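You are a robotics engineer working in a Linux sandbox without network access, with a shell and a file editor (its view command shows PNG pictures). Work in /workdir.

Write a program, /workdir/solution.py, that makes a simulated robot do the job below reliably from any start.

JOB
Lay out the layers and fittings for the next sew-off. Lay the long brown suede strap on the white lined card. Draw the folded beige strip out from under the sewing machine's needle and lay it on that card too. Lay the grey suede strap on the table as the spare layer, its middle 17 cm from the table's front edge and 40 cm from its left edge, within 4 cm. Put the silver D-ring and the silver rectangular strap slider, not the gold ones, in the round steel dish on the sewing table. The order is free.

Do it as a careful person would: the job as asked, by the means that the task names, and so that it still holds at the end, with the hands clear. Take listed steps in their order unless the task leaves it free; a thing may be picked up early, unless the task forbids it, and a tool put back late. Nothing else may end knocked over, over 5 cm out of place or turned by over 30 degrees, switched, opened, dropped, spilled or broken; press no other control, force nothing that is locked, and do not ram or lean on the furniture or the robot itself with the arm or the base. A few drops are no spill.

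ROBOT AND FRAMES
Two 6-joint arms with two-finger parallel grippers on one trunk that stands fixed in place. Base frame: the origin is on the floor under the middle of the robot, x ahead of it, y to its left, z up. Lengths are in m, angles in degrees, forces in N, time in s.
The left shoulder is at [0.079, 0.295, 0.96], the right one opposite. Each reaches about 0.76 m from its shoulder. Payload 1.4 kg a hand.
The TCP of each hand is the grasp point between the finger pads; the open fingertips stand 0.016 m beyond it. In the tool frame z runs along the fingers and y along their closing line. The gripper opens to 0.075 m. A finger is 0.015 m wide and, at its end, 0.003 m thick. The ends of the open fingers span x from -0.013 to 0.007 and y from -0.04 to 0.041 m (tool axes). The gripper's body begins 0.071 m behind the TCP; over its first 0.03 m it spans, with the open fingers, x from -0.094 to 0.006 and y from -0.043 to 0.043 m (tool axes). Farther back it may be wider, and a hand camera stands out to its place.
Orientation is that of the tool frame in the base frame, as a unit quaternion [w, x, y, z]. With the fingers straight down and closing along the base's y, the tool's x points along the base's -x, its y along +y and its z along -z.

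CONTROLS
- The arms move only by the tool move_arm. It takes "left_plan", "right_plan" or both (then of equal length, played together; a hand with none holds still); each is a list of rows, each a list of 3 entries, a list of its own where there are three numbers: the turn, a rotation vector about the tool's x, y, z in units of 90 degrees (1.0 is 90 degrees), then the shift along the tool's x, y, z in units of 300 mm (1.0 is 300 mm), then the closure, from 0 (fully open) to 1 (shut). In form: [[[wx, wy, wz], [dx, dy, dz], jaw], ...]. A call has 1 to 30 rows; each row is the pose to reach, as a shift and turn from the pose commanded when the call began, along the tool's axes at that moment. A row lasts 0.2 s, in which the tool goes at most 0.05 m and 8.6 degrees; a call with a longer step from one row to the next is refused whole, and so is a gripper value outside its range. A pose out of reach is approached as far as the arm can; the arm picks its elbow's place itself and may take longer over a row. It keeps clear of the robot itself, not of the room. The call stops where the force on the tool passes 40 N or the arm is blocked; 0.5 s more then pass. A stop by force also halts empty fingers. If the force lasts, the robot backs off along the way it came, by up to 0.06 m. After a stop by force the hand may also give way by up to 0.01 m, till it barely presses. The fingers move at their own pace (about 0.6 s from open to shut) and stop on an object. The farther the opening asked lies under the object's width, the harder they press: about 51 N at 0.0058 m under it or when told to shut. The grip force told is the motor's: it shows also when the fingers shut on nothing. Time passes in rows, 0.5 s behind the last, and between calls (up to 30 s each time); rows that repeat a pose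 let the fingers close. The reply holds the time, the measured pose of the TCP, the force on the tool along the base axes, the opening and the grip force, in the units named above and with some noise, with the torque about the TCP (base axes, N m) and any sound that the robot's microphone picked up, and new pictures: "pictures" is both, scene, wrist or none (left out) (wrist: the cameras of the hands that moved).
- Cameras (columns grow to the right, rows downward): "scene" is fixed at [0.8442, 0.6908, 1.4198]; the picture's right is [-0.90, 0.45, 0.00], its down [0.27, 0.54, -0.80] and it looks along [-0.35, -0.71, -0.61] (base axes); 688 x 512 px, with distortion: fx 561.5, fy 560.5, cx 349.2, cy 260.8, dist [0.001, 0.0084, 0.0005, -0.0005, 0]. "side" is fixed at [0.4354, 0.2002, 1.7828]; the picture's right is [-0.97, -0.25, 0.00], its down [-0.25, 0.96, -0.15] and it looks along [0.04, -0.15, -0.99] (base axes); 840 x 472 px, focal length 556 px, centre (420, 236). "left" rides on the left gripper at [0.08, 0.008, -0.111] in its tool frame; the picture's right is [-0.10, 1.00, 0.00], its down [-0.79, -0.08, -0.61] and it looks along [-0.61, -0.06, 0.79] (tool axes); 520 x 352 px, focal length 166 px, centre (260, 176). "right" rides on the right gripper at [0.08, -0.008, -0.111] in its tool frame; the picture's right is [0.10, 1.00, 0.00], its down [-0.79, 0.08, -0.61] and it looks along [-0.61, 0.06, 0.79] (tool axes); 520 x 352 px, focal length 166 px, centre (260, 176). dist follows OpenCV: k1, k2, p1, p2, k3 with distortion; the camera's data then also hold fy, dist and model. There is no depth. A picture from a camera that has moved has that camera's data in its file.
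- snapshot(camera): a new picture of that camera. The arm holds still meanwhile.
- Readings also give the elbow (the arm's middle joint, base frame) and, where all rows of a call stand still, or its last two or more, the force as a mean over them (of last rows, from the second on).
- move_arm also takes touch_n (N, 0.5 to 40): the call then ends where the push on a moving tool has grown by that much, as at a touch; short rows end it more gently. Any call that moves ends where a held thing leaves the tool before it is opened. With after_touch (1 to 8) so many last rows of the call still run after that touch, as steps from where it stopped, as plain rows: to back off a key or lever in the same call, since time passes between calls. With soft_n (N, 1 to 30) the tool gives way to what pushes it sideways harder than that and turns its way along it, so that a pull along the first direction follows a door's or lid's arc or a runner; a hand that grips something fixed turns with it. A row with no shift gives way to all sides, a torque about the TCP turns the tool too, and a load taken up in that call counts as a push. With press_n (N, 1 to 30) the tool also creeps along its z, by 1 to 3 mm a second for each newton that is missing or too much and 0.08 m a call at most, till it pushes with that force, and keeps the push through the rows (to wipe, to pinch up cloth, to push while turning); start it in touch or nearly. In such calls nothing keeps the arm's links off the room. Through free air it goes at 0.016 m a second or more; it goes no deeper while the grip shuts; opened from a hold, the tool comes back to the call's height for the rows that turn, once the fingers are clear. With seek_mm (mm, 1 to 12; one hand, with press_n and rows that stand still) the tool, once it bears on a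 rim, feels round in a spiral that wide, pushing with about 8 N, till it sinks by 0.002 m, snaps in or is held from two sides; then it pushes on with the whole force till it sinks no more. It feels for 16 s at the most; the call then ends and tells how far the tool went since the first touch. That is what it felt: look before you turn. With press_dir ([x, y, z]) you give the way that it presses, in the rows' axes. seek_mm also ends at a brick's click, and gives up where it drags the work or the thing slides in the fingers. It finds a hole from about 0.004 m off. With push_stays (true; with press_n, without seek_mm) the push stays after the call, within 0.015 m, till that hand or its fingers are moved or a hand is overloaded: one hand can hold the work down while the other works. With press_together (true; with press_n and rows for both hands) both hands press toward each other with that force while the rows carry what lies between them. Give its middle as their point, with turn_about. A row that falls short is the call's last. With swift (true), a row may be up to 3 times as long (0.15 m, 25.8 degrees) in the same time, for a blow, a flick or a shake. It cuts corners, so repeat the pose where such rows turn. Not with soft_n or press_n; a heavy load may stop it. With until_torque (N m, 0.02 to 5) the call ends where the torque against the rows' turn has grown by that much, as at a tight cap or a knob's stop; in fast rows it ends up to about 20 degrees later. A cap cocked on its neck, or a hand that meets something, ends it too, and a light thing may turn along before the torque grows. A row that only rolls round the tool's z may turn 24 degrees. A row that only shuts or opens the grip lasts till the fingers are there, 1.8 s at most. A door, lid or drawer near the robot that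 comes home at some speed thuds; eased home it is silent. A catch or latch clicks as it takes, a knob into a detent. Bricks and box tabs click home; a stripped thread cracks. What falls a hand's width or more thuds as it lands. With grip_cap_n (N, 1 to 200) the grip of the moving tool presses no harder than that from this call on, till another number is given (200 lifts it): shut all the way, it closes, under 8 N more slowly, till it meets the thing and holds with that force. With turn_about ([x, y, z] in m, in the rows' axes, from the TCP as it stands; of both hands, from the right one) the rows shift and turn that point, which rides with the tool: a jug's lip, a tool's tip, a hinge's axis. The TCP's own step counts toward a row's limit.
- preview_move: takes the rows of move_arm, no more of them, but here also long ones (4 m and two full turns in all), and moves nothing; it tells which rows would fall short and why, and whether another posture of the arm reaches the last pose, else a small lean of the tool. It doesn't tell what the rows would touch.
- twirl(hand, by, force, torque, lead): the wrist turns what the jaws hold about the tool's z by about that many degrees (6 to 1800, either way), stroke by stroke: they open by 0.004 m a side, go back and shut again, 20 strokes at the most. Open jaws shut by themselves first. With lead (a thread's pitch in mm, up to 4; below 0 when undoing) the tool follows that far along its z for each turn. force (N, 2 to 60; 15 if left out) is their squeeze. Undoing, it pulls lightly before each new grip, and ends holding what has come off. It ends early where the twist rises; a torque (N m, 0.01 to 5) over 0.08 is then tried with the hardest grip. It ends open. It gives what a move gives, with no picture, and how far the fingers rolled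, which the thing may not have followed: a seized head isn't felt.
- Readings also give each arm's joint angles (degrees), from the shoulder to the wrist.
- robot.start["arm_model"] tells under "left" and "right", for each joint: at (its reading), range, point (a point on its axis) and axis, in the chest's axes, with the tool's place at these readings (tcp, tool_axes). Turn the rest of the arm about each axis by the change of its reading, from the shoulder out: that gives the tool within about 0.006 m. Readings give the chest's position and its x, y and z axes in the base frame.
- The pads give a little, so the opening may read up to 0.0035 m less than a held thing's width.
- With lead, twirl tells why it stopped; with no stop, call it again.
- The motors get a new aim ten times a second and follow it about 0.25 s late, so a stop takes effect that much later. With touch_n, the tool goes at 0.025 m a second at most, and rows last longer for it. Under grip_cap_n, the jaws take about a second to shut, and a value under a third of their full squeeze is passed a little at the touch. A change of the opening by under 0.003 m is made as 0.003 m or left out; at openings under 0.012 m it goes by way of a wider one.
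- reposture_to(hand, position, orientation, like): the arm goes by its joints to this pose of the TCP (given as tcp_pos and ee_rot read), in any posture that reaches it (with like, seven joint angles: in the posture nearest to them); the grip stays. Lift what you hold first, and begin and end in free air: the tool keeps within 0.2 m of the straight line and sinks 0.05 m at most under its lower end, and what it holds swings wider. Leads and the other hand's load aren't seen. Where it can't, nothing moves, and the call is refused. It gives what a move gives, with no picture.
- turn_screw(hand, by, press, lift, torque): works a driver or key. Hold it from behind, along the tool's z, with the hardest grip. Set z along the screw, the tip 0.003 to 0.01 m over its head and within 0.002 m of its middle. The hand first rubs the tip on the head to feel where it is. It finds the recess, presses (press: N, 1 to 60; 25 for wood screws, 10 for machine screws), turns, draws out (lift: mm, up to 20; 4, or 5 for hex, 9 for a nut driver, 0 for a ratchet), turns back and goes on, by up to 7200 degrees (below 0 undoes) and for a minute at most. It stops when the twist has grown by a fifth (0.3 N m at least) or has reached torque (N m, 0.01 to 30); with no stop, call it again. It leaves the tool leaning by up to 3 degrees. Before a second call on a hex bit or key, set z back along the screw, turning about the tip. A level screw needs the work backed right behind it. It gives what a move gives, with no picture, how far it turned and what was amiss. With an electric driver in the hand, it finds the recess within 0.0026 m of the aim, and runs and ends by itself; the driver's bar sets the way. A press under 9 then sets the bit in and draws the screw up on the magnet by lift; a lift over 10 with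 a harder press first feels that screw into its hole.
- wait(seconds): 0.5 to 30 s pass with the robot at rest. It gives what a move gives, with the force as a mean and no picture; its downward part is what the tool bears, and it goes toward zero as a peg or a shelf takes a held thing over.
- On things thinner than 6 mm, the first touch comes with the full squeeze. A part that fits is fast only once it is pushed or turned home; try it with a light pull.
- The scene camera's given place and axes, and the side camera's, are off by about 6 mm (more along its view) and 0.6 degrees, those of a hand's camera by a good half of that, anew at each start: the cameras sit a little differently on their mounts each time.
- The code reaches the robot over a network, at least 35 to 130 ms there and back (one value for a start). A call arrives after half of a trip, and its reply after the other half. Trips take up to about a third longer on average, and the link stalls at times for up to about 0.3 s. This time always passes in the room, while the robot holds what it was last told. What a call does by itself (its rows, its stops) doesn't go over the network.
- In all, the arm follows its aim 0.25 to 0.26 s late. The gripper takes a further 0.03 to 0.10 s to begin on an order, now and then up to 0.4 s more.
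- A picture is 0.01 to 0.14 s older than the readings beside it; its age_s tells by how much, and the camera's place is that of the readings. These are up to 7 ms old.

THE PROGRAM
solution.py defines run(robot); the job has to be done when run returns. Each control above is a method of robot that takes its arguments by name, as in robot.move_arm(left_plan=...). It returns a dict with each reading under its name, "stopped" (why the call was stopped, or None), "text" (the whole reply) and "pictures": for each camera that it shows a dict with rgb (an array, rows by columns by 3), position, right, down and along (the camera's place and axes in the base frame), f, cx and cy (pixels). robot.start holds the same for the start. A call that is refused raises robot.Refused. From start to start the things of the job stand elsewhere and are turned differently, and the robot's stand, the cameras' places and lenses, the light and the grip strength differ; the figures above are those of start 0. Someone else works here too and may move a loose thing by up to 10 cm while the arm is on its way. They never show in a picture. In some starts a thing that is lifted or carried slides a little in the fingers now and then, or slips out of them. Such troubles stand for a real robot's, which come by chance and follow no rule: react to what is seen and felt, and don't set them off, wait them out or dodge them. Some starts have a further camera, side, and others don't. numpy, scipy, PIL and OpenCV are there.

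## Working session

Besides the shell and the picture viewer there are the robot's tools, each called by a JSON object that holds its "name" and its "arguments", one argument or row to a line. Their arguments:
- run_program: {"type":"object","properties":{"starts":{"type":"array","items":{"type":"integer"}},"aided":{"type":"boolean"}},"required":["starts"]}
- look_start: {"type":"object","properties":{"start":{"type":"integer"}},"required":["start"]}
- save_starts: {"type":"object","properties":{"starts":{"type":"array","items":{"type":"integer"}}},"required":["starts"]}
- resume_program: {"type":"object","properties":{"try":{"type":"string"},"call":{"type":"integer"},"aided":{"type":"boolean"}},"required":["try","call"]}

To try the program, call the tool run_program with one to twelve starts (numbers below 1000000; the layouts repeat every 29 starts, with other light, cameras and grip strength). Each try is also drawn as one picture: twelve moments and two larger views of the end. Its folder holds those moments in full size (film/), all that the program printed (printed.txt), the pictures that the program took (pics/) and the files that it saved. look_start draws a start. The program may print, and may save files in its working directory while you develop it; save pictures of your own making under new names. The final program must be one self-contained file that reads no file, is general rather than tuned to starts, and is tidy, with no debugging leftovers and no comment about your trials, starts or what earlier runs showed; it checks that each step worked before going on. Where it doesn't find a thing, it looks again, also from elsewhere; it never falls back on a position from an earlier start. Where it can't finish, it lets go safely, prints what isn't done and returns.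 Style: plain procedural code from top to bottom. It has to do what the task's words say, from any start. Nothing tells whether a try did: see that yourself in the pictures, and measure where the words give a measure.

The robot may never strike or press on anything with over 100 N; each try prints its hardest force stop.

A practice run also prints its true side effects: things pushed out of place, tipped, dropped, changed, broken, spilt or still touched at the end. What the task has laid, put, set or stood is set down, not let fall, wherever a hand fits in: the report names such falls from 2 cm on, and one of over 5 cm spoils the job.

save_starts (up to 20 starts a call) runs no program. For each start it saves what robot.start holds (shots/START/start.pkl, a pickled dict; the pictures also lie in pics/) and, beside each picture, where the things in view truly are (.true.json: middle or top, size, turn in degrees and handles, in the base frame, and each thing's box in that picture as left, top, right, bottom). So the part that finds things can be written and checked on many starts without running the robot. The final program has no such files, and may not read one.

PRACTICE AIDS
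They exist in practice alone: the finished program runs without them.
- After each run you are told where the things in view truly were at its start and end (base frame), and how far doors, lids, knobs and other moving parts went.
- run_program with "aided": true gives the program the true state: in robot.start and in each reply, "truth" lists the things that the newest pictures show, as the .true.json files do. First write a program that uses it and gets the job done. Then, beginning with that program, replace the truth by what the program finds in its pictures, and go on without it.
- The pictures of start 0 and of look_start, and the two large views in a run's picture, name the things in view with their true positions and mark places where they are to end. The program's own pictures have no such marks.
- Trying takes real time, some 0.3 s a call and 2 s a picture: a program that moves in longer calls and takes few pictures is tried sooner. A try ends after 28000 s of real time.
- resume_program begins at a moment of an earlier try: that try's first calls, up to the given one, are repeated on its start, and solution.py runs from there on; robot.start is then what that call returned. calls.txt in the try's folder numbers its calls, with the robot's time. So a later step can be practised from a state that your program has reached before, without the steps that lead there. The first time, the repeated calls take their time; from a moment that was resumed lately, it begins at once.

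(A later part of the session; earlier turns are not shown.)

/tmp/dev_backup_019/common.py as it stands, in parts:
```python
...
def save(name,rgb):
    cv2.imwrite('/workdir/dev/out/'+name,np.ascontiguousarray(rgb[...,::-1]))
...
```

View /workdir/runs/045_start319/film.png

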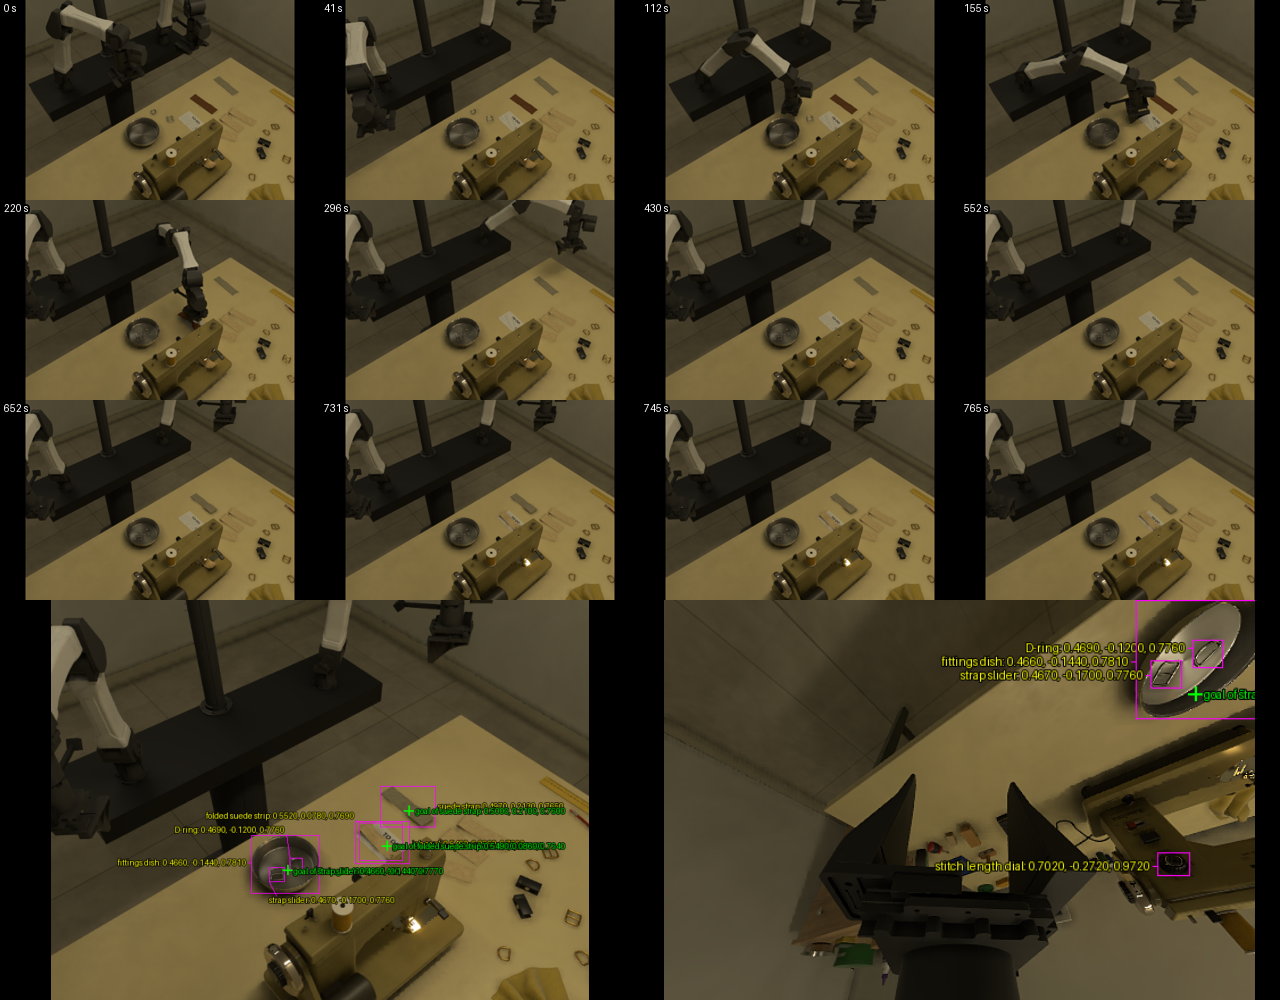

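```bash
cd /workdir/runs/045_start319; ls pics/*.png | tr '\n' ' '; echo; sed -n 100,200p calls.txt | tr '\n' ';'
```

```text
pics/000_left.png pics/000_right.png pics/000_scene.png pics/000_side.png pics/005_left.png pics/009_left.png pics/013_left.png pics/017_left.png pics/021_left.png pics/026_right.png pics/030_right.png pics/034_right.png pics/038_right.png pics/042_right.png pics/044_scene.png pics/045_side.png pics/049_right.png pics/063_side.png pics/067_right.png pics/087_right.png pics/091_right.png pics/092_scene.png pics/105_side.png pics/109_right.png pics/129_right.png pics/134_left.png pics/146_side.png pics/149_left.png pics/165_scene.png pics/166_side.png pics/170_left.png pics/174_left.png pics/177_left.png pics/180_left.png pics/184_left.png pics/187_left.png pics/191_left.png pics/195_right.png pics/200_left.png pics/204_right.png pics/207_right.png pics/212_left.png pics/215_left.png pics/218_left.png pics/222_left.png pics/226_right.png pics/230_right.png pics/233_right.png pics/236_right.png pics/242_scene.png pics/245_left.png pics/248_left.png pics/251_left.png pics/255_left.png pics/260_right.png pics/263_right.png pics/267_right.png pics/270_right.png pics/275_scene.png pics/278_left.png pics/281_left.png pics/284_left.png pics/287_left.png pics/293_right.png pics/296_right.png pics/299_right.png pics/302_right.png pics/309_scene.png pics/312_left.png pics/315_left.png pics/318_left.png pics/321_left.png pics/327_right.png pics/330_right.png pics/333_right.png pics/336_right.png pics/342_scene.png pics/345_left.png pics/348_left.png pics/351_left.png pics/354_left.png pics/360_right.png pics/363_right.png pics/366_right.png pics/369_right.png pics/374_scene.png pics/377_left.png pics/404_scene.png pics/436_side.png pics/439_right.png pics/460_scene.png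 pics/461_scene.png pics/462_scene.png pics/466_right.png pics/468_scene.png pics/469_scene.png pics/472_right.png pics/474_scene.png pics/475_scene.png pics/478_right.png 
100 176.3 s move_arm;101 177.2 s move_arm;102 178.3 s move_arm;103 179.5 s move_arm;104 181.8 s move_arm;105 185.2 s move_arm;106 186.5 s move_arm;107 188.1 s wait;108 188.2 s snapshot;109 193.1 s move_arm;110 196.7 s move_arm;111 198.3 s wait;112 198.4 s snapshot;113 199.8 s move_arm;114 201.0 s move_arm;115 202.5 s move_arm;116 203.4 s move_arm;117 204.2 s move_arm;118 205.2 s move_arm;119 206.1 s move_arm;120 206.9 s move_arm;121 208.4 s move_arm;122 210.1 s move_arm;123 210.2 s snapshot;124 214.7 s move_arm;125 216.4 s wait;126 216.5 s snapshot;127 217.6 s move_arm;128 218.4 s move_arm;129 219.2 s move_arm;130 220.1 s move_arm;131 221.0 s move_arm;132 221.9 s move_arm;133 222.7 s move_arm;134 223.7 s move_arm;135 224.6 s move_arm;136 226.0 s move_arm;137 228.8 s move_arm;138 231.1 s move_arm;139 236.7 s move_arm;140 236.8 s snapshot;141 237.2 s snapshot;142 241.9 s move_arm;143 244.0 s move_arm;144 245.6 s wait;145 245.8 s snapshot;146 248.1 s move_arm;147 249.8 s wait;148 249.9 s snapshot;149 253.9 s move_arm;150 255.5 s wait;151 255.7 s snapshot;152 258.9 s move_arm;153 260.6 s wait;154 260.8 s snapshot;155 263.9 s move_arm;156 265.6 s wait;157 265.7 s snapshot;158 270.8 s move_arm;159 272.5 s wait;160 272.6 s snapshot;161 277.1 s move_arm;162 278.7 s wait;163 278.8 s snapshot;164 281.3 s move_arm;165 285.6 s move_arm;166 287.4 s wait;167 287.5 s snapshot;168 292.1 s move_arm;169 295.6 s move_arm;170 297.3 s wait;171 297.4 s snapshot;172 301.3 s move_arm;173 303.9 s move_arm;174 305.5 s wait;175 305.7 s snapshot;176 308.3 s move_arm;177 310.0 s wait;178 310.1 s snapshot;179 314.4 s move_arm;180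 316.9 s move_arm;181 318.6 s wait;182 318.7 s snapshot;183 321.8 s move_arm;184 323.4 s wait;185 323.5 s snapshot;186 328.4 s move_arm;187 330.1 s wait;188 330.2 s snapshot;189 333.2 s move_arm;190 334.9 s wait;191 335.0 s snapshot;192 339.5 s move_arm;193 343.9 s move_arm;194 345.6 s wait;195 345.8 s snapshot;196 350.7 s move_arm;197 352.3 s wait;198 352.5 s snapshot;199 355.3 s move_arm;200 357.0 s wait;# Notes (dev)
```

```bash
cd /workdir/runs/045_start319; python3 -c "
from PIL import Image
W=Image.new('RGB',(1600,1180))
def put(n,xy,size,crop=None):
    im=Image.open(n).convert('RGB')
    if crop: im=im.crop(crop)
    W.paste(im.resize(size,Image.LANCZOS),xy)
put('pics/134_left.png',(0,0),(780,528))
put('pics/149_left.png',(800,0),(780,528))
put('film/04_220s.png',(0,540),(530,530),(340,240,540,440))
put('pics/165_scene.png',(535,540),(530,394))
put('pics/166_side.png',(1070,540),(530,298))
put('pics/146_side.png',(1070,850),(530,298))
W.save('/tmp/v319.png')"; ls film
```

```text
00_0s.png
01_41s.png
02_112s.png
03_155s.png
04_220s.png
05_296s.png
06_430s.png
07_552s.png
08_652s.png
09_731s.png
10_745s.png
11_765s.png
```

View /tmp/v319.png

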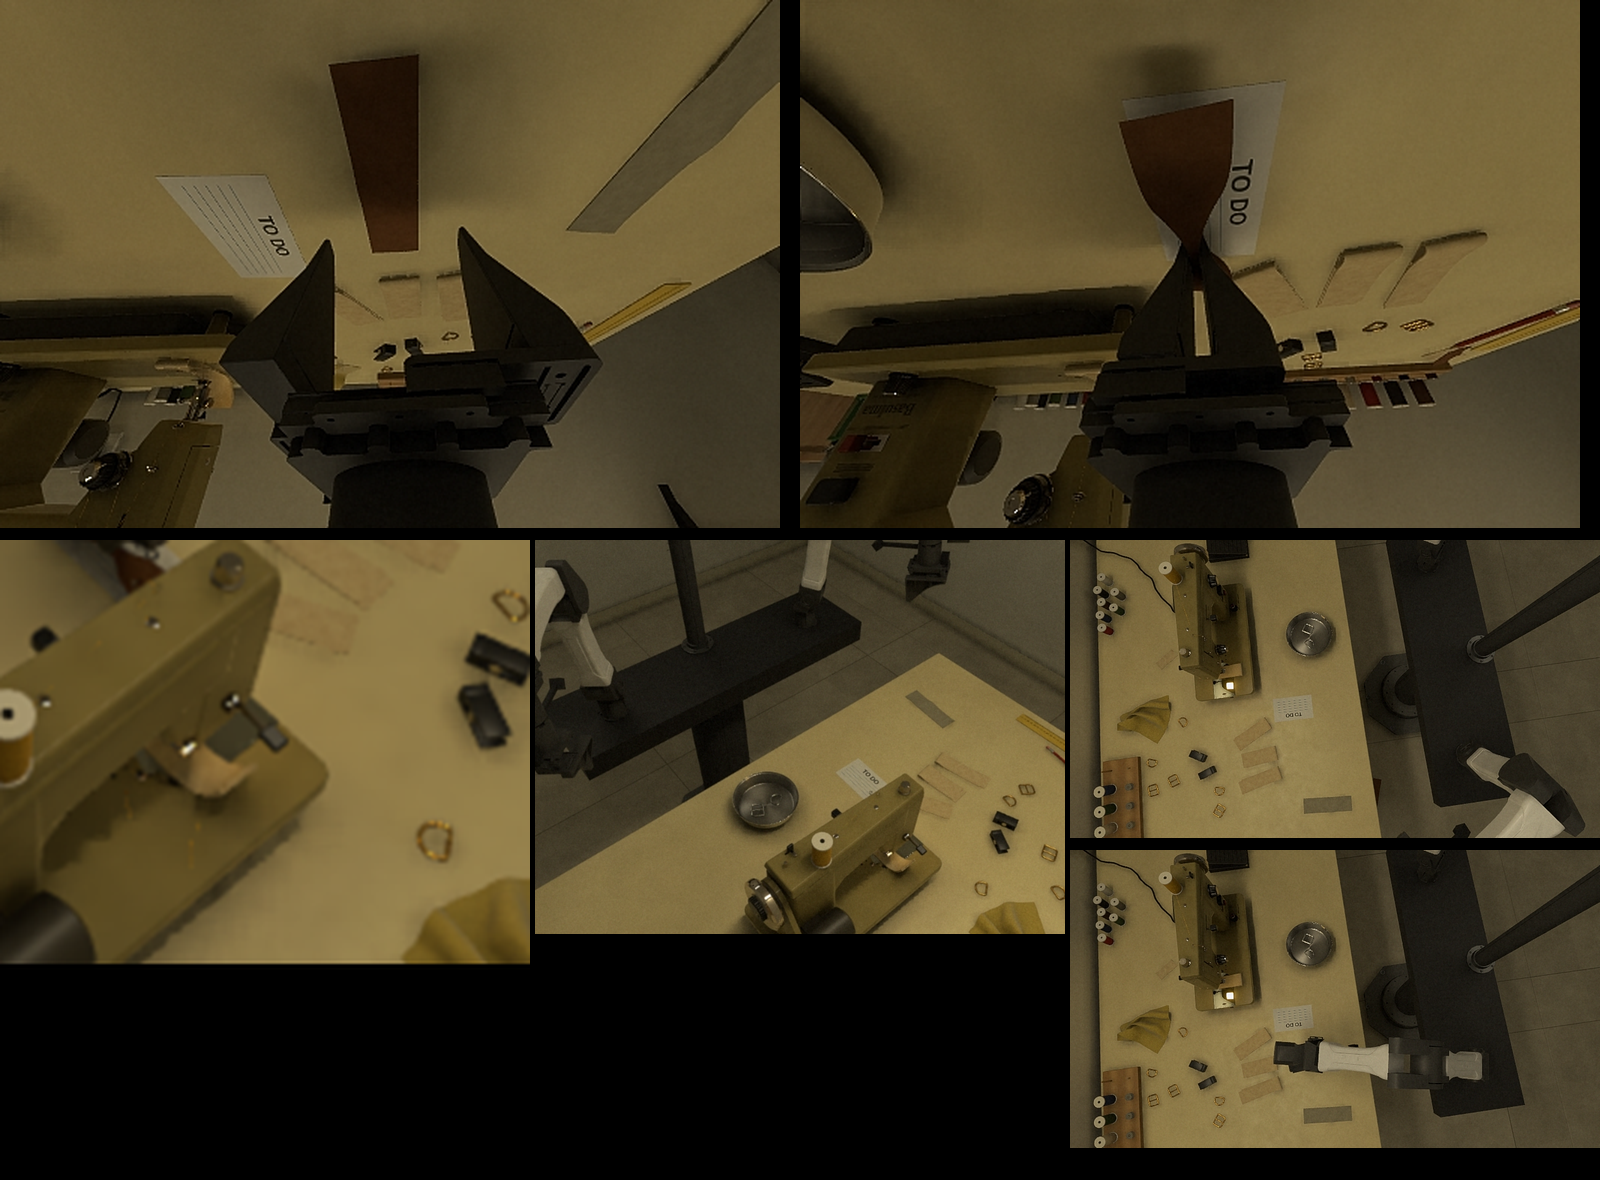

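```bash
cd /workdir/dev; wc -l p*.py; cat p6_job.py
```

```text
  194 p1_base.py
  337 p2_see.py
  143 p3_cal.py
  242 p4_move.py
  135 p5_plan.py
  408 p6_job.py
   18 perr.py
   11 pics.py
   29 press.py
 1517 total
# ---------------------------------------------------------------- keeping track of the things

def find(world, picture, name, near=None):
    """The thing's place and score in this picture, or None if it doesn't show clearly."""
    if name in FITTINGS:
        found = find_fittings(world, picture, near).get(name)
    else:
        found = find_dish(world, picture, near) if name == DISH else find_sheet(world, picture, name, near)
    say("  find", picture["name"], name, found and (found["place"].round(3), round(found["score"], 2))) if near is not None else 0
    return found if found and found["score"] > LEAST_SCORE[name] else None


def update(world, picture, name, near=None):
    """Note where a thing shows near a spot or its last place; tells whether it showed."""
    near = world.get(name) if near is None else near
    found = picture and near is not None and find(world, picture, name, near)
    if found:
        world[name] = found["place"]
    return bool(found)


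def glance(world, name, cameras):
    """Look whether a thing is still where it was, with these cameras till one shows it; tells whether one did."""
    return any(update(world, take_picture(world, camera), name) for camera in cameras)


def is_near(world, name, spot, distance):
    return name in world and footprint_distance(world, name, spot) < distance


def shows_in_dish(world, picture, name):
    """Whether this picture shows the fitting in the dish; notes its place if so."""
    least = LEAST_SCORE_IN_DISH["expected" if is_in_place(world, name) else "unexpected"]
    found = update(world, picture, DISH) and find_in_dish(world, picture, name)
    say("  in dish", name, found and (found["place"].round(3), round(found["score"], 2)))
    if found and found["score"] > least:
        world[name] = found["place"]
        return True
    return False


def look_at(world, spot, distance, heading, tilt=0.0, hands=HANDS):
    """A picture of a spot by the hand that gets there best, or None if none does."""
    plans = {hand: plan_look(world, hand, spot, distance, world[TABLE][2] + heading * DEG, tilt * DEG) for hand in hands}
    hand = min(plans, key=lambda key: plans[key][0] + 0.7 * world["parked"][key])
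    cost, tip, tool = plans[hand]
    if not np.isfinite(cost) or not attempt(travel, world, hand, tip, tool):
        return None
    set_gap(world, hand, FULL_GAP)
    return take_picture(world, hand)


def fixed_views(world):
    """Pictures of the fixed cameras, each taken when it is asked for, with the arms out of the way."""
    park_both(world)
    for camera in world["camera errors"]:
        yield take_picture(world, camera)


def views_of(world, spot, small=False, tilt=0):
    """Pictures of a spot, each taken when it is asked for: by the fixed cameras if they will do, then from three sides."""
    if not small:
        yield from fixed_views(world)
    for heading in (0, 50, -50):
        picture = look_at(world, spot, 0.22 if small else 0.28, heading, tilt)
        if picture:
            yield picture


def sight(world, picture, name, near):
    """Whether a picture shows the thing near this spot, on the table or in the dish; notes its place if so."""
    if name in FITTINGS and is_near(world, DISH, near, 0.05) and shows_in_dish(world, picture, name):
        return True
    found = update(world, picture, name, near)
    if found and name in FITTINGS and is_near(world, DISH, world[name], -0.015):
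        del world[DISH]  # there is bare table where the dish was
    return found


def search(world, name):
    """Look for a thing all along the table's front; forget it if it isn't there."""
    spots = to_base(world[TABLE], [(0.17, -along) for along in np.arange(0.1, 1.4, 0.17)])
    last = world.pop(name, world[TABLE])
    for count, spot in enumerate(sorted(spots, key=lambda spot: np.linalg.norm(spot - last[:2]))):
        picture = look_at(world, at_height(spot, TABLE_Z), 0.22 if name in FITTINGS else 0.28, (0, 50, -50)[count % 3])
        if sight(world, picture, name, spot):
            return
    raise RuntimeError("the %s can't be found" % name)


def note_strip_end(world, pictures):
    """Note where these pictures show the strip's end on the machine; its first place also tells where the machine stands.

    A fixed camera may be dazzled or have the machine in its way, so each is also left out in turn.
    """
    groups = [[picture for picture in pictures if picture["name"] != camera] for camera in (None, *world["camera errors"])]
    found = max((find_strip_end(world, group) for group in groups if group), key=lambda each: each["score"])
    say("strip end", found["place"], found["score"], to_local(world[TABLE], found["place"]))
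    if found["score"] > LEAST_SCORE[MACHINE]:
        world["strip end"] = found["place"]
        world.setdefault(MACHINE, found["place"])


def look_for_strip_end(world):
    """Look at the machine from several sides, or for it along the table, till the strip's end shows."""
    spots = [world[MACHINE][:2]] if MACHINE in world else to_base(world[TABLE], [(0.35, -0.75), (0.35, -0.5), (0.35, -1.0)])
    for spot in spots:
        if "strip end" not in world:
            note_strip_end(world, list(views_of(world, at_height(spot, BED_Z), tilt=20)))


def survey(world):
    """Find the table, look over its front half with both hands, calibrate, and find the things."""
    shots = world["reading"]["pictures"]
    for names in (["scene"], shots, shots):
        pictures = [develop(world, name, shots[name]) for name in names]
        world[TABLE] = find_table(world, pictures)
    note_best(world, DISH, [find(world, picture, DISH) for picture in pictures if picture["name"] not in HANDS], 0.05)
    for hand, inward in zip(HANDS, (-1, 1)):
        foot = to_local(world[TABLE], world["arms"][hand]["point"][0])
        for back, across, distance, heading, tilt in SURVEY:
            spot = at_height(to_base(world[TABLE], (back, foot[1] + inward * across)), TABLE_Z)
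            pictures.append(look_at(world, spot, distance, heading * inward, tilt, [hand]))
    pictures = [picture for picture in (*pictures, *fixed_views(world)) if picture]
    calibrate(world, pictures)
    for name in (DISH, RING, SLIDER):
        note_best(world, name, [find(world, picture, name) for picture in pictures], 0.015)
    for picture in pictures:  # the dish may have been moved meanwhile, so the latest sight of it counts
        update(world, picture, DISH)
    world["offcuts"] = find_offcuts(world, pictures)
    note_strip_end(world, pictures)
    say({name: world[name].round(3) for name in SIZE if name in world})


def is_in_place(world, name):
    """Whether a thing, where it was last seen, lies as the job asks."""
    if name not in world or DESTINATION[name] not in world:
        return False
    local = to_local(world[DESTINATION[name]], world[name])
    if name == GREY:
        return np.linalg.norm(local - SPARE_SPOT) < 0.03
    return np.linalg.norm(local / (DISH_RADIUS - 0.015 if name in FITTINGS else (0.042, 0.034))) < 1


def inspect(world, names):
    """See where these things, which lay together when last seen, are now.

    Unless they show in their places, more views are taken, and the place in the midst of all is believed.
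    """
    places = {name: [] for name in names if name in world}
    if not places:
        return
    for picture in views_of(world, at_height(world[list(places)[0]], TABLE_Z), names[0] in FITTINGS):
        for name, seen in places.items():
            if sight(world, picture, name, world[name]):
                seen.insert(0, world[name])
                world[name] = min(seen, key=lambda place: np.linalg.norm((seen - place)[:, :2], axis=1).sum())
        if all(seen and (name == CARD or is_in_place(world, name)) for name, seen in places.items()):
            return
    for name, seen in places.items():
        if not seen and name != CARD:
            attempt(search, world, name)


# ---------------------------------------------------------------- moving the things

def come_down(world, pinch, leeway=0.009):
    """Bring the open fingers down round a thing; gives how far above the pinch they stop."""
    hand, tip, tool = pinch["hand"], pinch["tip"], pinch["tool"]
    slide(world, hand, tip + 0.014 * UP, tool, 0.012)
    settle(world, hand, tip + np.clip(pose_of(world, hand)[0][2] - tip[2], 0.007, 0.014) * UP, tool, 0.004)
    return touch_down(world, hand, tip, tool, leeway, 0.008)


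def grip(world, name, pinch, height, squeeze=FULL_SQUEEZE):
    """Shut the fingers, which have come down to this height, and check that they hold the thing.

    Suede that buckles downward lifts the soft arm, and then hangs that far below the fingertips.
    """
    hand = pinch["hand"]
    if height > 0.01:
        raise RuntimeError("the fingers met something beside the %s" % name)
    if name not in (BROWN, GREY):  # fingertips that press hard skid as they shut
        slide(world, hand, pose_of(world, hand)[0] - 0.006 * UP, pinch["tool"])
    set_gap(world, hand, 0, squeeze)
    say("gap", gap_of(world, hand), world["reading"][hand + "_finger_force"], (pose_of(world, hand)[0] - pinch["tip"]).round(4))
    if gap_of(world, hand) <= (0.015 if name in FITTINGS else 0.003 if squeeze == FOLD_SQUEEZE else EMPTY_GAP):
        raise RuntimeError("the fingers missed the %s" % name)
    ahead = np.append(pinch["tool"][[1, 0], 1] * [1, -1], 0) @ pinch["tool"]
    middle = TIP + (0.004 if name in FITTINGS else 0.015) * UP @ pinch["tool"]  # a fitting may swivel and hang down
    spread = np.linspace(-1, 1, 7) * (SIZE[name][0] / 2 - 0.015) - pinch["offset"]
    world["load"] = [np.append(middle + along * ahead, 0.015) for along in spread]
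    world["pinch"] = dict(pinch, hang=max(pose_of(world, hand)[0][2] - pinch["tip"][2] - height, 0))


def holds(world, hand):
    return world["jaw"][hand] == 1 and gap_of(world, hand) > EMPTY_GAP


def pick_up(world, name):
    """Bring a hand over the thing and look, till it lies where the pinch is planned; pinch and lift it."""
    for _ in range(5):
        pinch, planned = plan_pinch(world, name), world[name]
        hand = pinch["hand"]
        travel(world, hand, pinch["tip"] + 0.055 * UP, pinch["tool"], within=0.008)
        set_gap(world, hand, FULL_GAP)
        picture = take_picture(world, hand)
        if is_near(world, DISH, planned, 0.13) and not update(world, picture, DISH):
            glance(world, DISH, world["camera errors"])
        for other in FITTINGS:
            if other != name and is_near(world, other, planned, 0.08) and not is_in_place(world, other):
                update(world, picture, other)
        if not update(world, picture, name):
            inspect(world, [name])
        if name not in world or DESTINATION[name] not in world or is_in_place(world, name):
            return
        if np.linalg.norm(world[name][:2] - planned[:2]) < 0.015:
            pinch = plan_pinch(world, name, [hand])
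            travel(world, hand, pinch["tip"] + 0.04 * UP, pinch["tool"], 0.04)
            set_gap(world, hand, pinch["gap"])
            grip(world, name, pinch, come_down(world, pinch))
            rise = DISH_HEIGHT + 0.025 if is_near(world, DISH, planned, 0.04) else 0.028
            return slide(world, hand, pinch["tip"] + rise * UP, pinch["tool"])
    raise RuntimeError("the %s doesn't stay put" % name)


def draw_out(world):
    """Slide the strip by its fold out from under the needle, and let go of it there, on the machine's bed."""
    pinch, end = plan_pinch(world, STRIP, step=DRAW), world["strip end"]
    hand, tip, tool = pinch["hand"], pinch["tip"], pinch["tool"]
    travel(world, hand, tip + path_of(world, DRAW)[1], tool, 0.08, 0.006)
    set_gap(world, hand, pinch["gap"])
    del world["strip end"]
    grip(world, STRIP, pinch, come_down(world, pinch), FOLD_SQUEEZE)
    tip = pose_of(world, hand)[0]
    world["bed level"] = np.clip(tip[2], BED_Z, BED_Z + 0.013)
    drawn = to_local(world[MACHINE], end)[0] * np.append(axes_of(world[MACHINE])[0], 0)
    for shift in path_of(world, DRAW):
        slide(world, hand, tip - drawn + shift, tool, 0.008)
        DEV.get("tell", lambda w: 0)(world)
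    settle(world, hand, tip - drawn + shift, tool, 0.003)
    if not holds(world, hand):
        raise RuntimeError("the %s slipped out of the fingers" % STRIP)
    say("drawn", gap_of(world, hand), (pose_of(world, hand)[0] - tip).round(4))
    world["strip end"], world["load"] = end + np.append((pose_of(world, hand)[0] - tip)[:2], 0), []
    set_gap(world, hand, pinch["gap"])
    DEV.get("tell", lambda w: 0)(world)
    ease_up(world, hand, tool, 0.01)


def lift_off(world):
    """Pinch the drawn strip on its flat part and lift it off the machine's bed."""
    pinch = plan_pinch(world, STRIP, [hand for hand in HANDS if not world["parked"][hand]] or HANDS, LIFT)
    hand, tip, tool = pinch["hand"], pinch["tip"], pinch["tool"]
    travel(world, hand, tip + path_of(world, LIFT)[0], tool, 0.08)
    set_gap(world, hand, pinch["gap"])
    del world["strip end"]
    DEV.get("tell", lambda w: 0)(world)
    height = come_down(world, pinch, 0)
    if height > 0.002:  # the fingers stand on the bed's edge instead of reaching down before it
        pinch.update(tip=tip - 0.008 * np.append(axes_of(world[MACHINE])[0], 0), offset=pinch["offset"] - 0.008)
        height = come_down(world, pinch, 0)
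    grip(world, STRIP, pinch, height)
    world["pinch"]["hang"] = np.clip(pose_of(world, hand)[0][2] - world["bed level"] + 0.01, 0, world["pinch"]["hang"])
    for shift in path_of(world, LIFT):
        DEV.get("tell", lambda w: 0)(world)
        slide(world, hand, pinch["tip"] + shift, tool, 0.01)


def hover(world, name, lay):
    """Carry the held thing, low, to just above where it is to be laid."""
    height = 0.045 if name in FITTINGS else (0.045 if name == STRIP else 0.03) + world["pinch"]["hang"]
    travel(world, world["pinch"]["hand"], lay["tip"] + height * UP, lay["tool"], min(height, 0.04), 0.008)


def carry(world, name):
    """Carry the held thing to its goal, or to a free spot if it can't be laid there now; gives the way to lay it."""
    pinch, destination, fixed = world["pinch"], DESTINATION[name], list(world["camera errors"])[::-1]
    if destination != TABLE:
        glance(world, destination, fixed)
    for _ in range(4):
        goal = goal_of(world, name)
        lay = plan_lay(world, pinch["hand"], goal, pinch)
        say("lay cost %.1f tilt %d heading %d" % (lay["cost"], lay["tilt"] / DEG, lay["heading"] / DEG))
        if not np.isfinite(lay["cost"]):
            break
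        hover(world, name, lay)
        shown = destination == TABLE or glance(world, destination, [pinch["hand"], *fixed])
        if destination == DISH and not shown:  # unlike the card, it can't be hidden by what is held
            del world[DISH]
            break
        if np.linalg.norm(goal_of(world, name)["place"][:2] - goal["place"][:2]) < 0.006:
            return lay
    return carry_aside(world, name)


def carry_aside(world, name):
    lay = plan_stopover(world, world["pinch"]["hand"], name, world["pinch"])
    hover(world, name, lay)
    return lay


def set_down(world, name, lay):
    """Lower the held thing till it rests, and let go with the fingertips just clear, so that they drag nothing along."""
    hand, hang = world["pinch"]["hand"], world["pinch"]["hang"]
    touch_down(world, hand, lay["tip"] + hang * UP, lay["tool"], 0.005, 0.014)
    clearance = max(0.003, (0.011 if name == STRIP else 0.007) - hang) + 0.03 * abs(lay["tool"][2, 1])
    ease_up(world, hand, lay["tool"], 0.003 if name in FITTINGS else clearance)
    if not holds(world, hand):
        raise RuntimeError("the %s slipped out of the fingers" % name)
    say("release", gap_of(world, hand), (pose_of(world, hand)[0] - lay["tip"]).round(4))
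    set_gap(world, hand, gap_of(world, hand) + 0.014 if name in FITTINGS else 0.046)
    note_dropped(world, name)
    back_off(world, hand, 0.07)


def note_dropped(world, name):
    """The held thing has left the hand; note where to look for it, unless that is on the machine."""
    tip, tool = pose_of(world, world["pinch"]["hand"])
    heading = np.arctan2(-tool[0, 1], tool[1, 1])
    middle = to_base(np.append(tip[:2], heading), (-world["pinch"]["offset"], 0))
    if name != STRIP or name in world or to_local(world[MACHINE], middle)[0] < -0.04:
        world[name] = np.append(middle, heading)
    world["load"] = []


def transfer(world, name):
    """Move one thing to its goal, unless it turns out to lie there."""
    if DESTINATION[name] not in world:
        search(world, DESTINATION[name])
    if name == STRIP and name not in world:
        look_for_strip_end(world)
    if name == STRIP and "strip end" in world:
        if to_local(world[MACHINE], world["strip end"])[0] > -0.05:
            draw_out(world)
        lift_off(world)
    else:
        if name not in world:
            search(world, name)
        if not is_in_place(world, name):
            pick_up(world, name)
    if world["load"]:
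        set_down(world, name, carry(world, name))


def put_aside(world, name):
    set_down(world, name, carry_aside(world, name))


def recover(world, name):
    """After a mishap, put down what is still held, or note where it fell, and draw the hand clear."""
    hand = world["pinch"]["hand"] if world["load"] else None
    wait(world, 1.5)
    if hand and holds(world, hand):
        attempt(put_aside, world, name)
    if world["load"] and holds(world, hand):
        tip, tool = pose_of(world, hand)
        attempt(set_down, world, name, {"tip": at_height(tip, TABLE_Z), "tool": tool})
    if world["load"]:
        note_dropped(world, name)
    for hand in HANDS:
        if not world["parked"][hand]:
            world["mishaps"].append((name, hand))
            attempt(set_gap, world, hand, max(gap_of(world, hand), 0.03 if name in FITTINGS else 0.055))
            attempt(back_off, world, hand, 0.09 if name == STRIP else 0.06)


def attempt(action, world, *arguments):
    """Do a step; tells whether it went without a mishap."""
    try:
        action(world, *arguments)
    except (RuntimeError, world["robot"].Refused) as mishap:
        print("Mishap: %s." % mishap)
        return False
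    return True


def lay_out(world):
    """Move each thing till it is seen in its place; then look all over once more, and mend what isn't right."""
    tries = dict.fromkeys(DESTINATION, 0)
    for _ in range(3):
        for name in DESTINATION:
            while not is_in_place(world, name) and tries[name] < 6:
                tries[name] += 1
                say("=====", name)
                if not attempt(transfer, world, name):
                    recover(world, name)
                inspect(world, [name, CARD] if DESTINATION[name] == CARD else [name])
        say("===== final")
        for names in ([STRIP, BROWN, CARD], [GREY], FITTINGS):
            inspect(world, names)
        if all(is_in_place(world, name) for name in DESTINATION):
            return


def run(robot):
    start = robot.start
    world = {"robot": robot, "reading": start, "arms": {hand: read_arm(start, hand) for hand in HANDS},
             "camera errors": {name: np.zeros(6) for name in start["pictures"] if name not in HANDS},
             "jaw": dict.fromkeys(HANDS, 0.0), "parked": dict.fromkeys(HANDS, False),
             "load": [], "mishaps": [], "bed level": BED_Z + 0.005}
    world["command"] = {hand: joints_of(world, hand) for hand in HANDS}
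    DEV["world"] = world
    if attempt(survey, world):
        attempt(lay_out, world)
    park_both(world)
    missing = [name for name in DESTINATION if not is_in_place(world, name)]
    print("Not done: %s." % ", ".join(missing) if missing else "All is laid out.")
```

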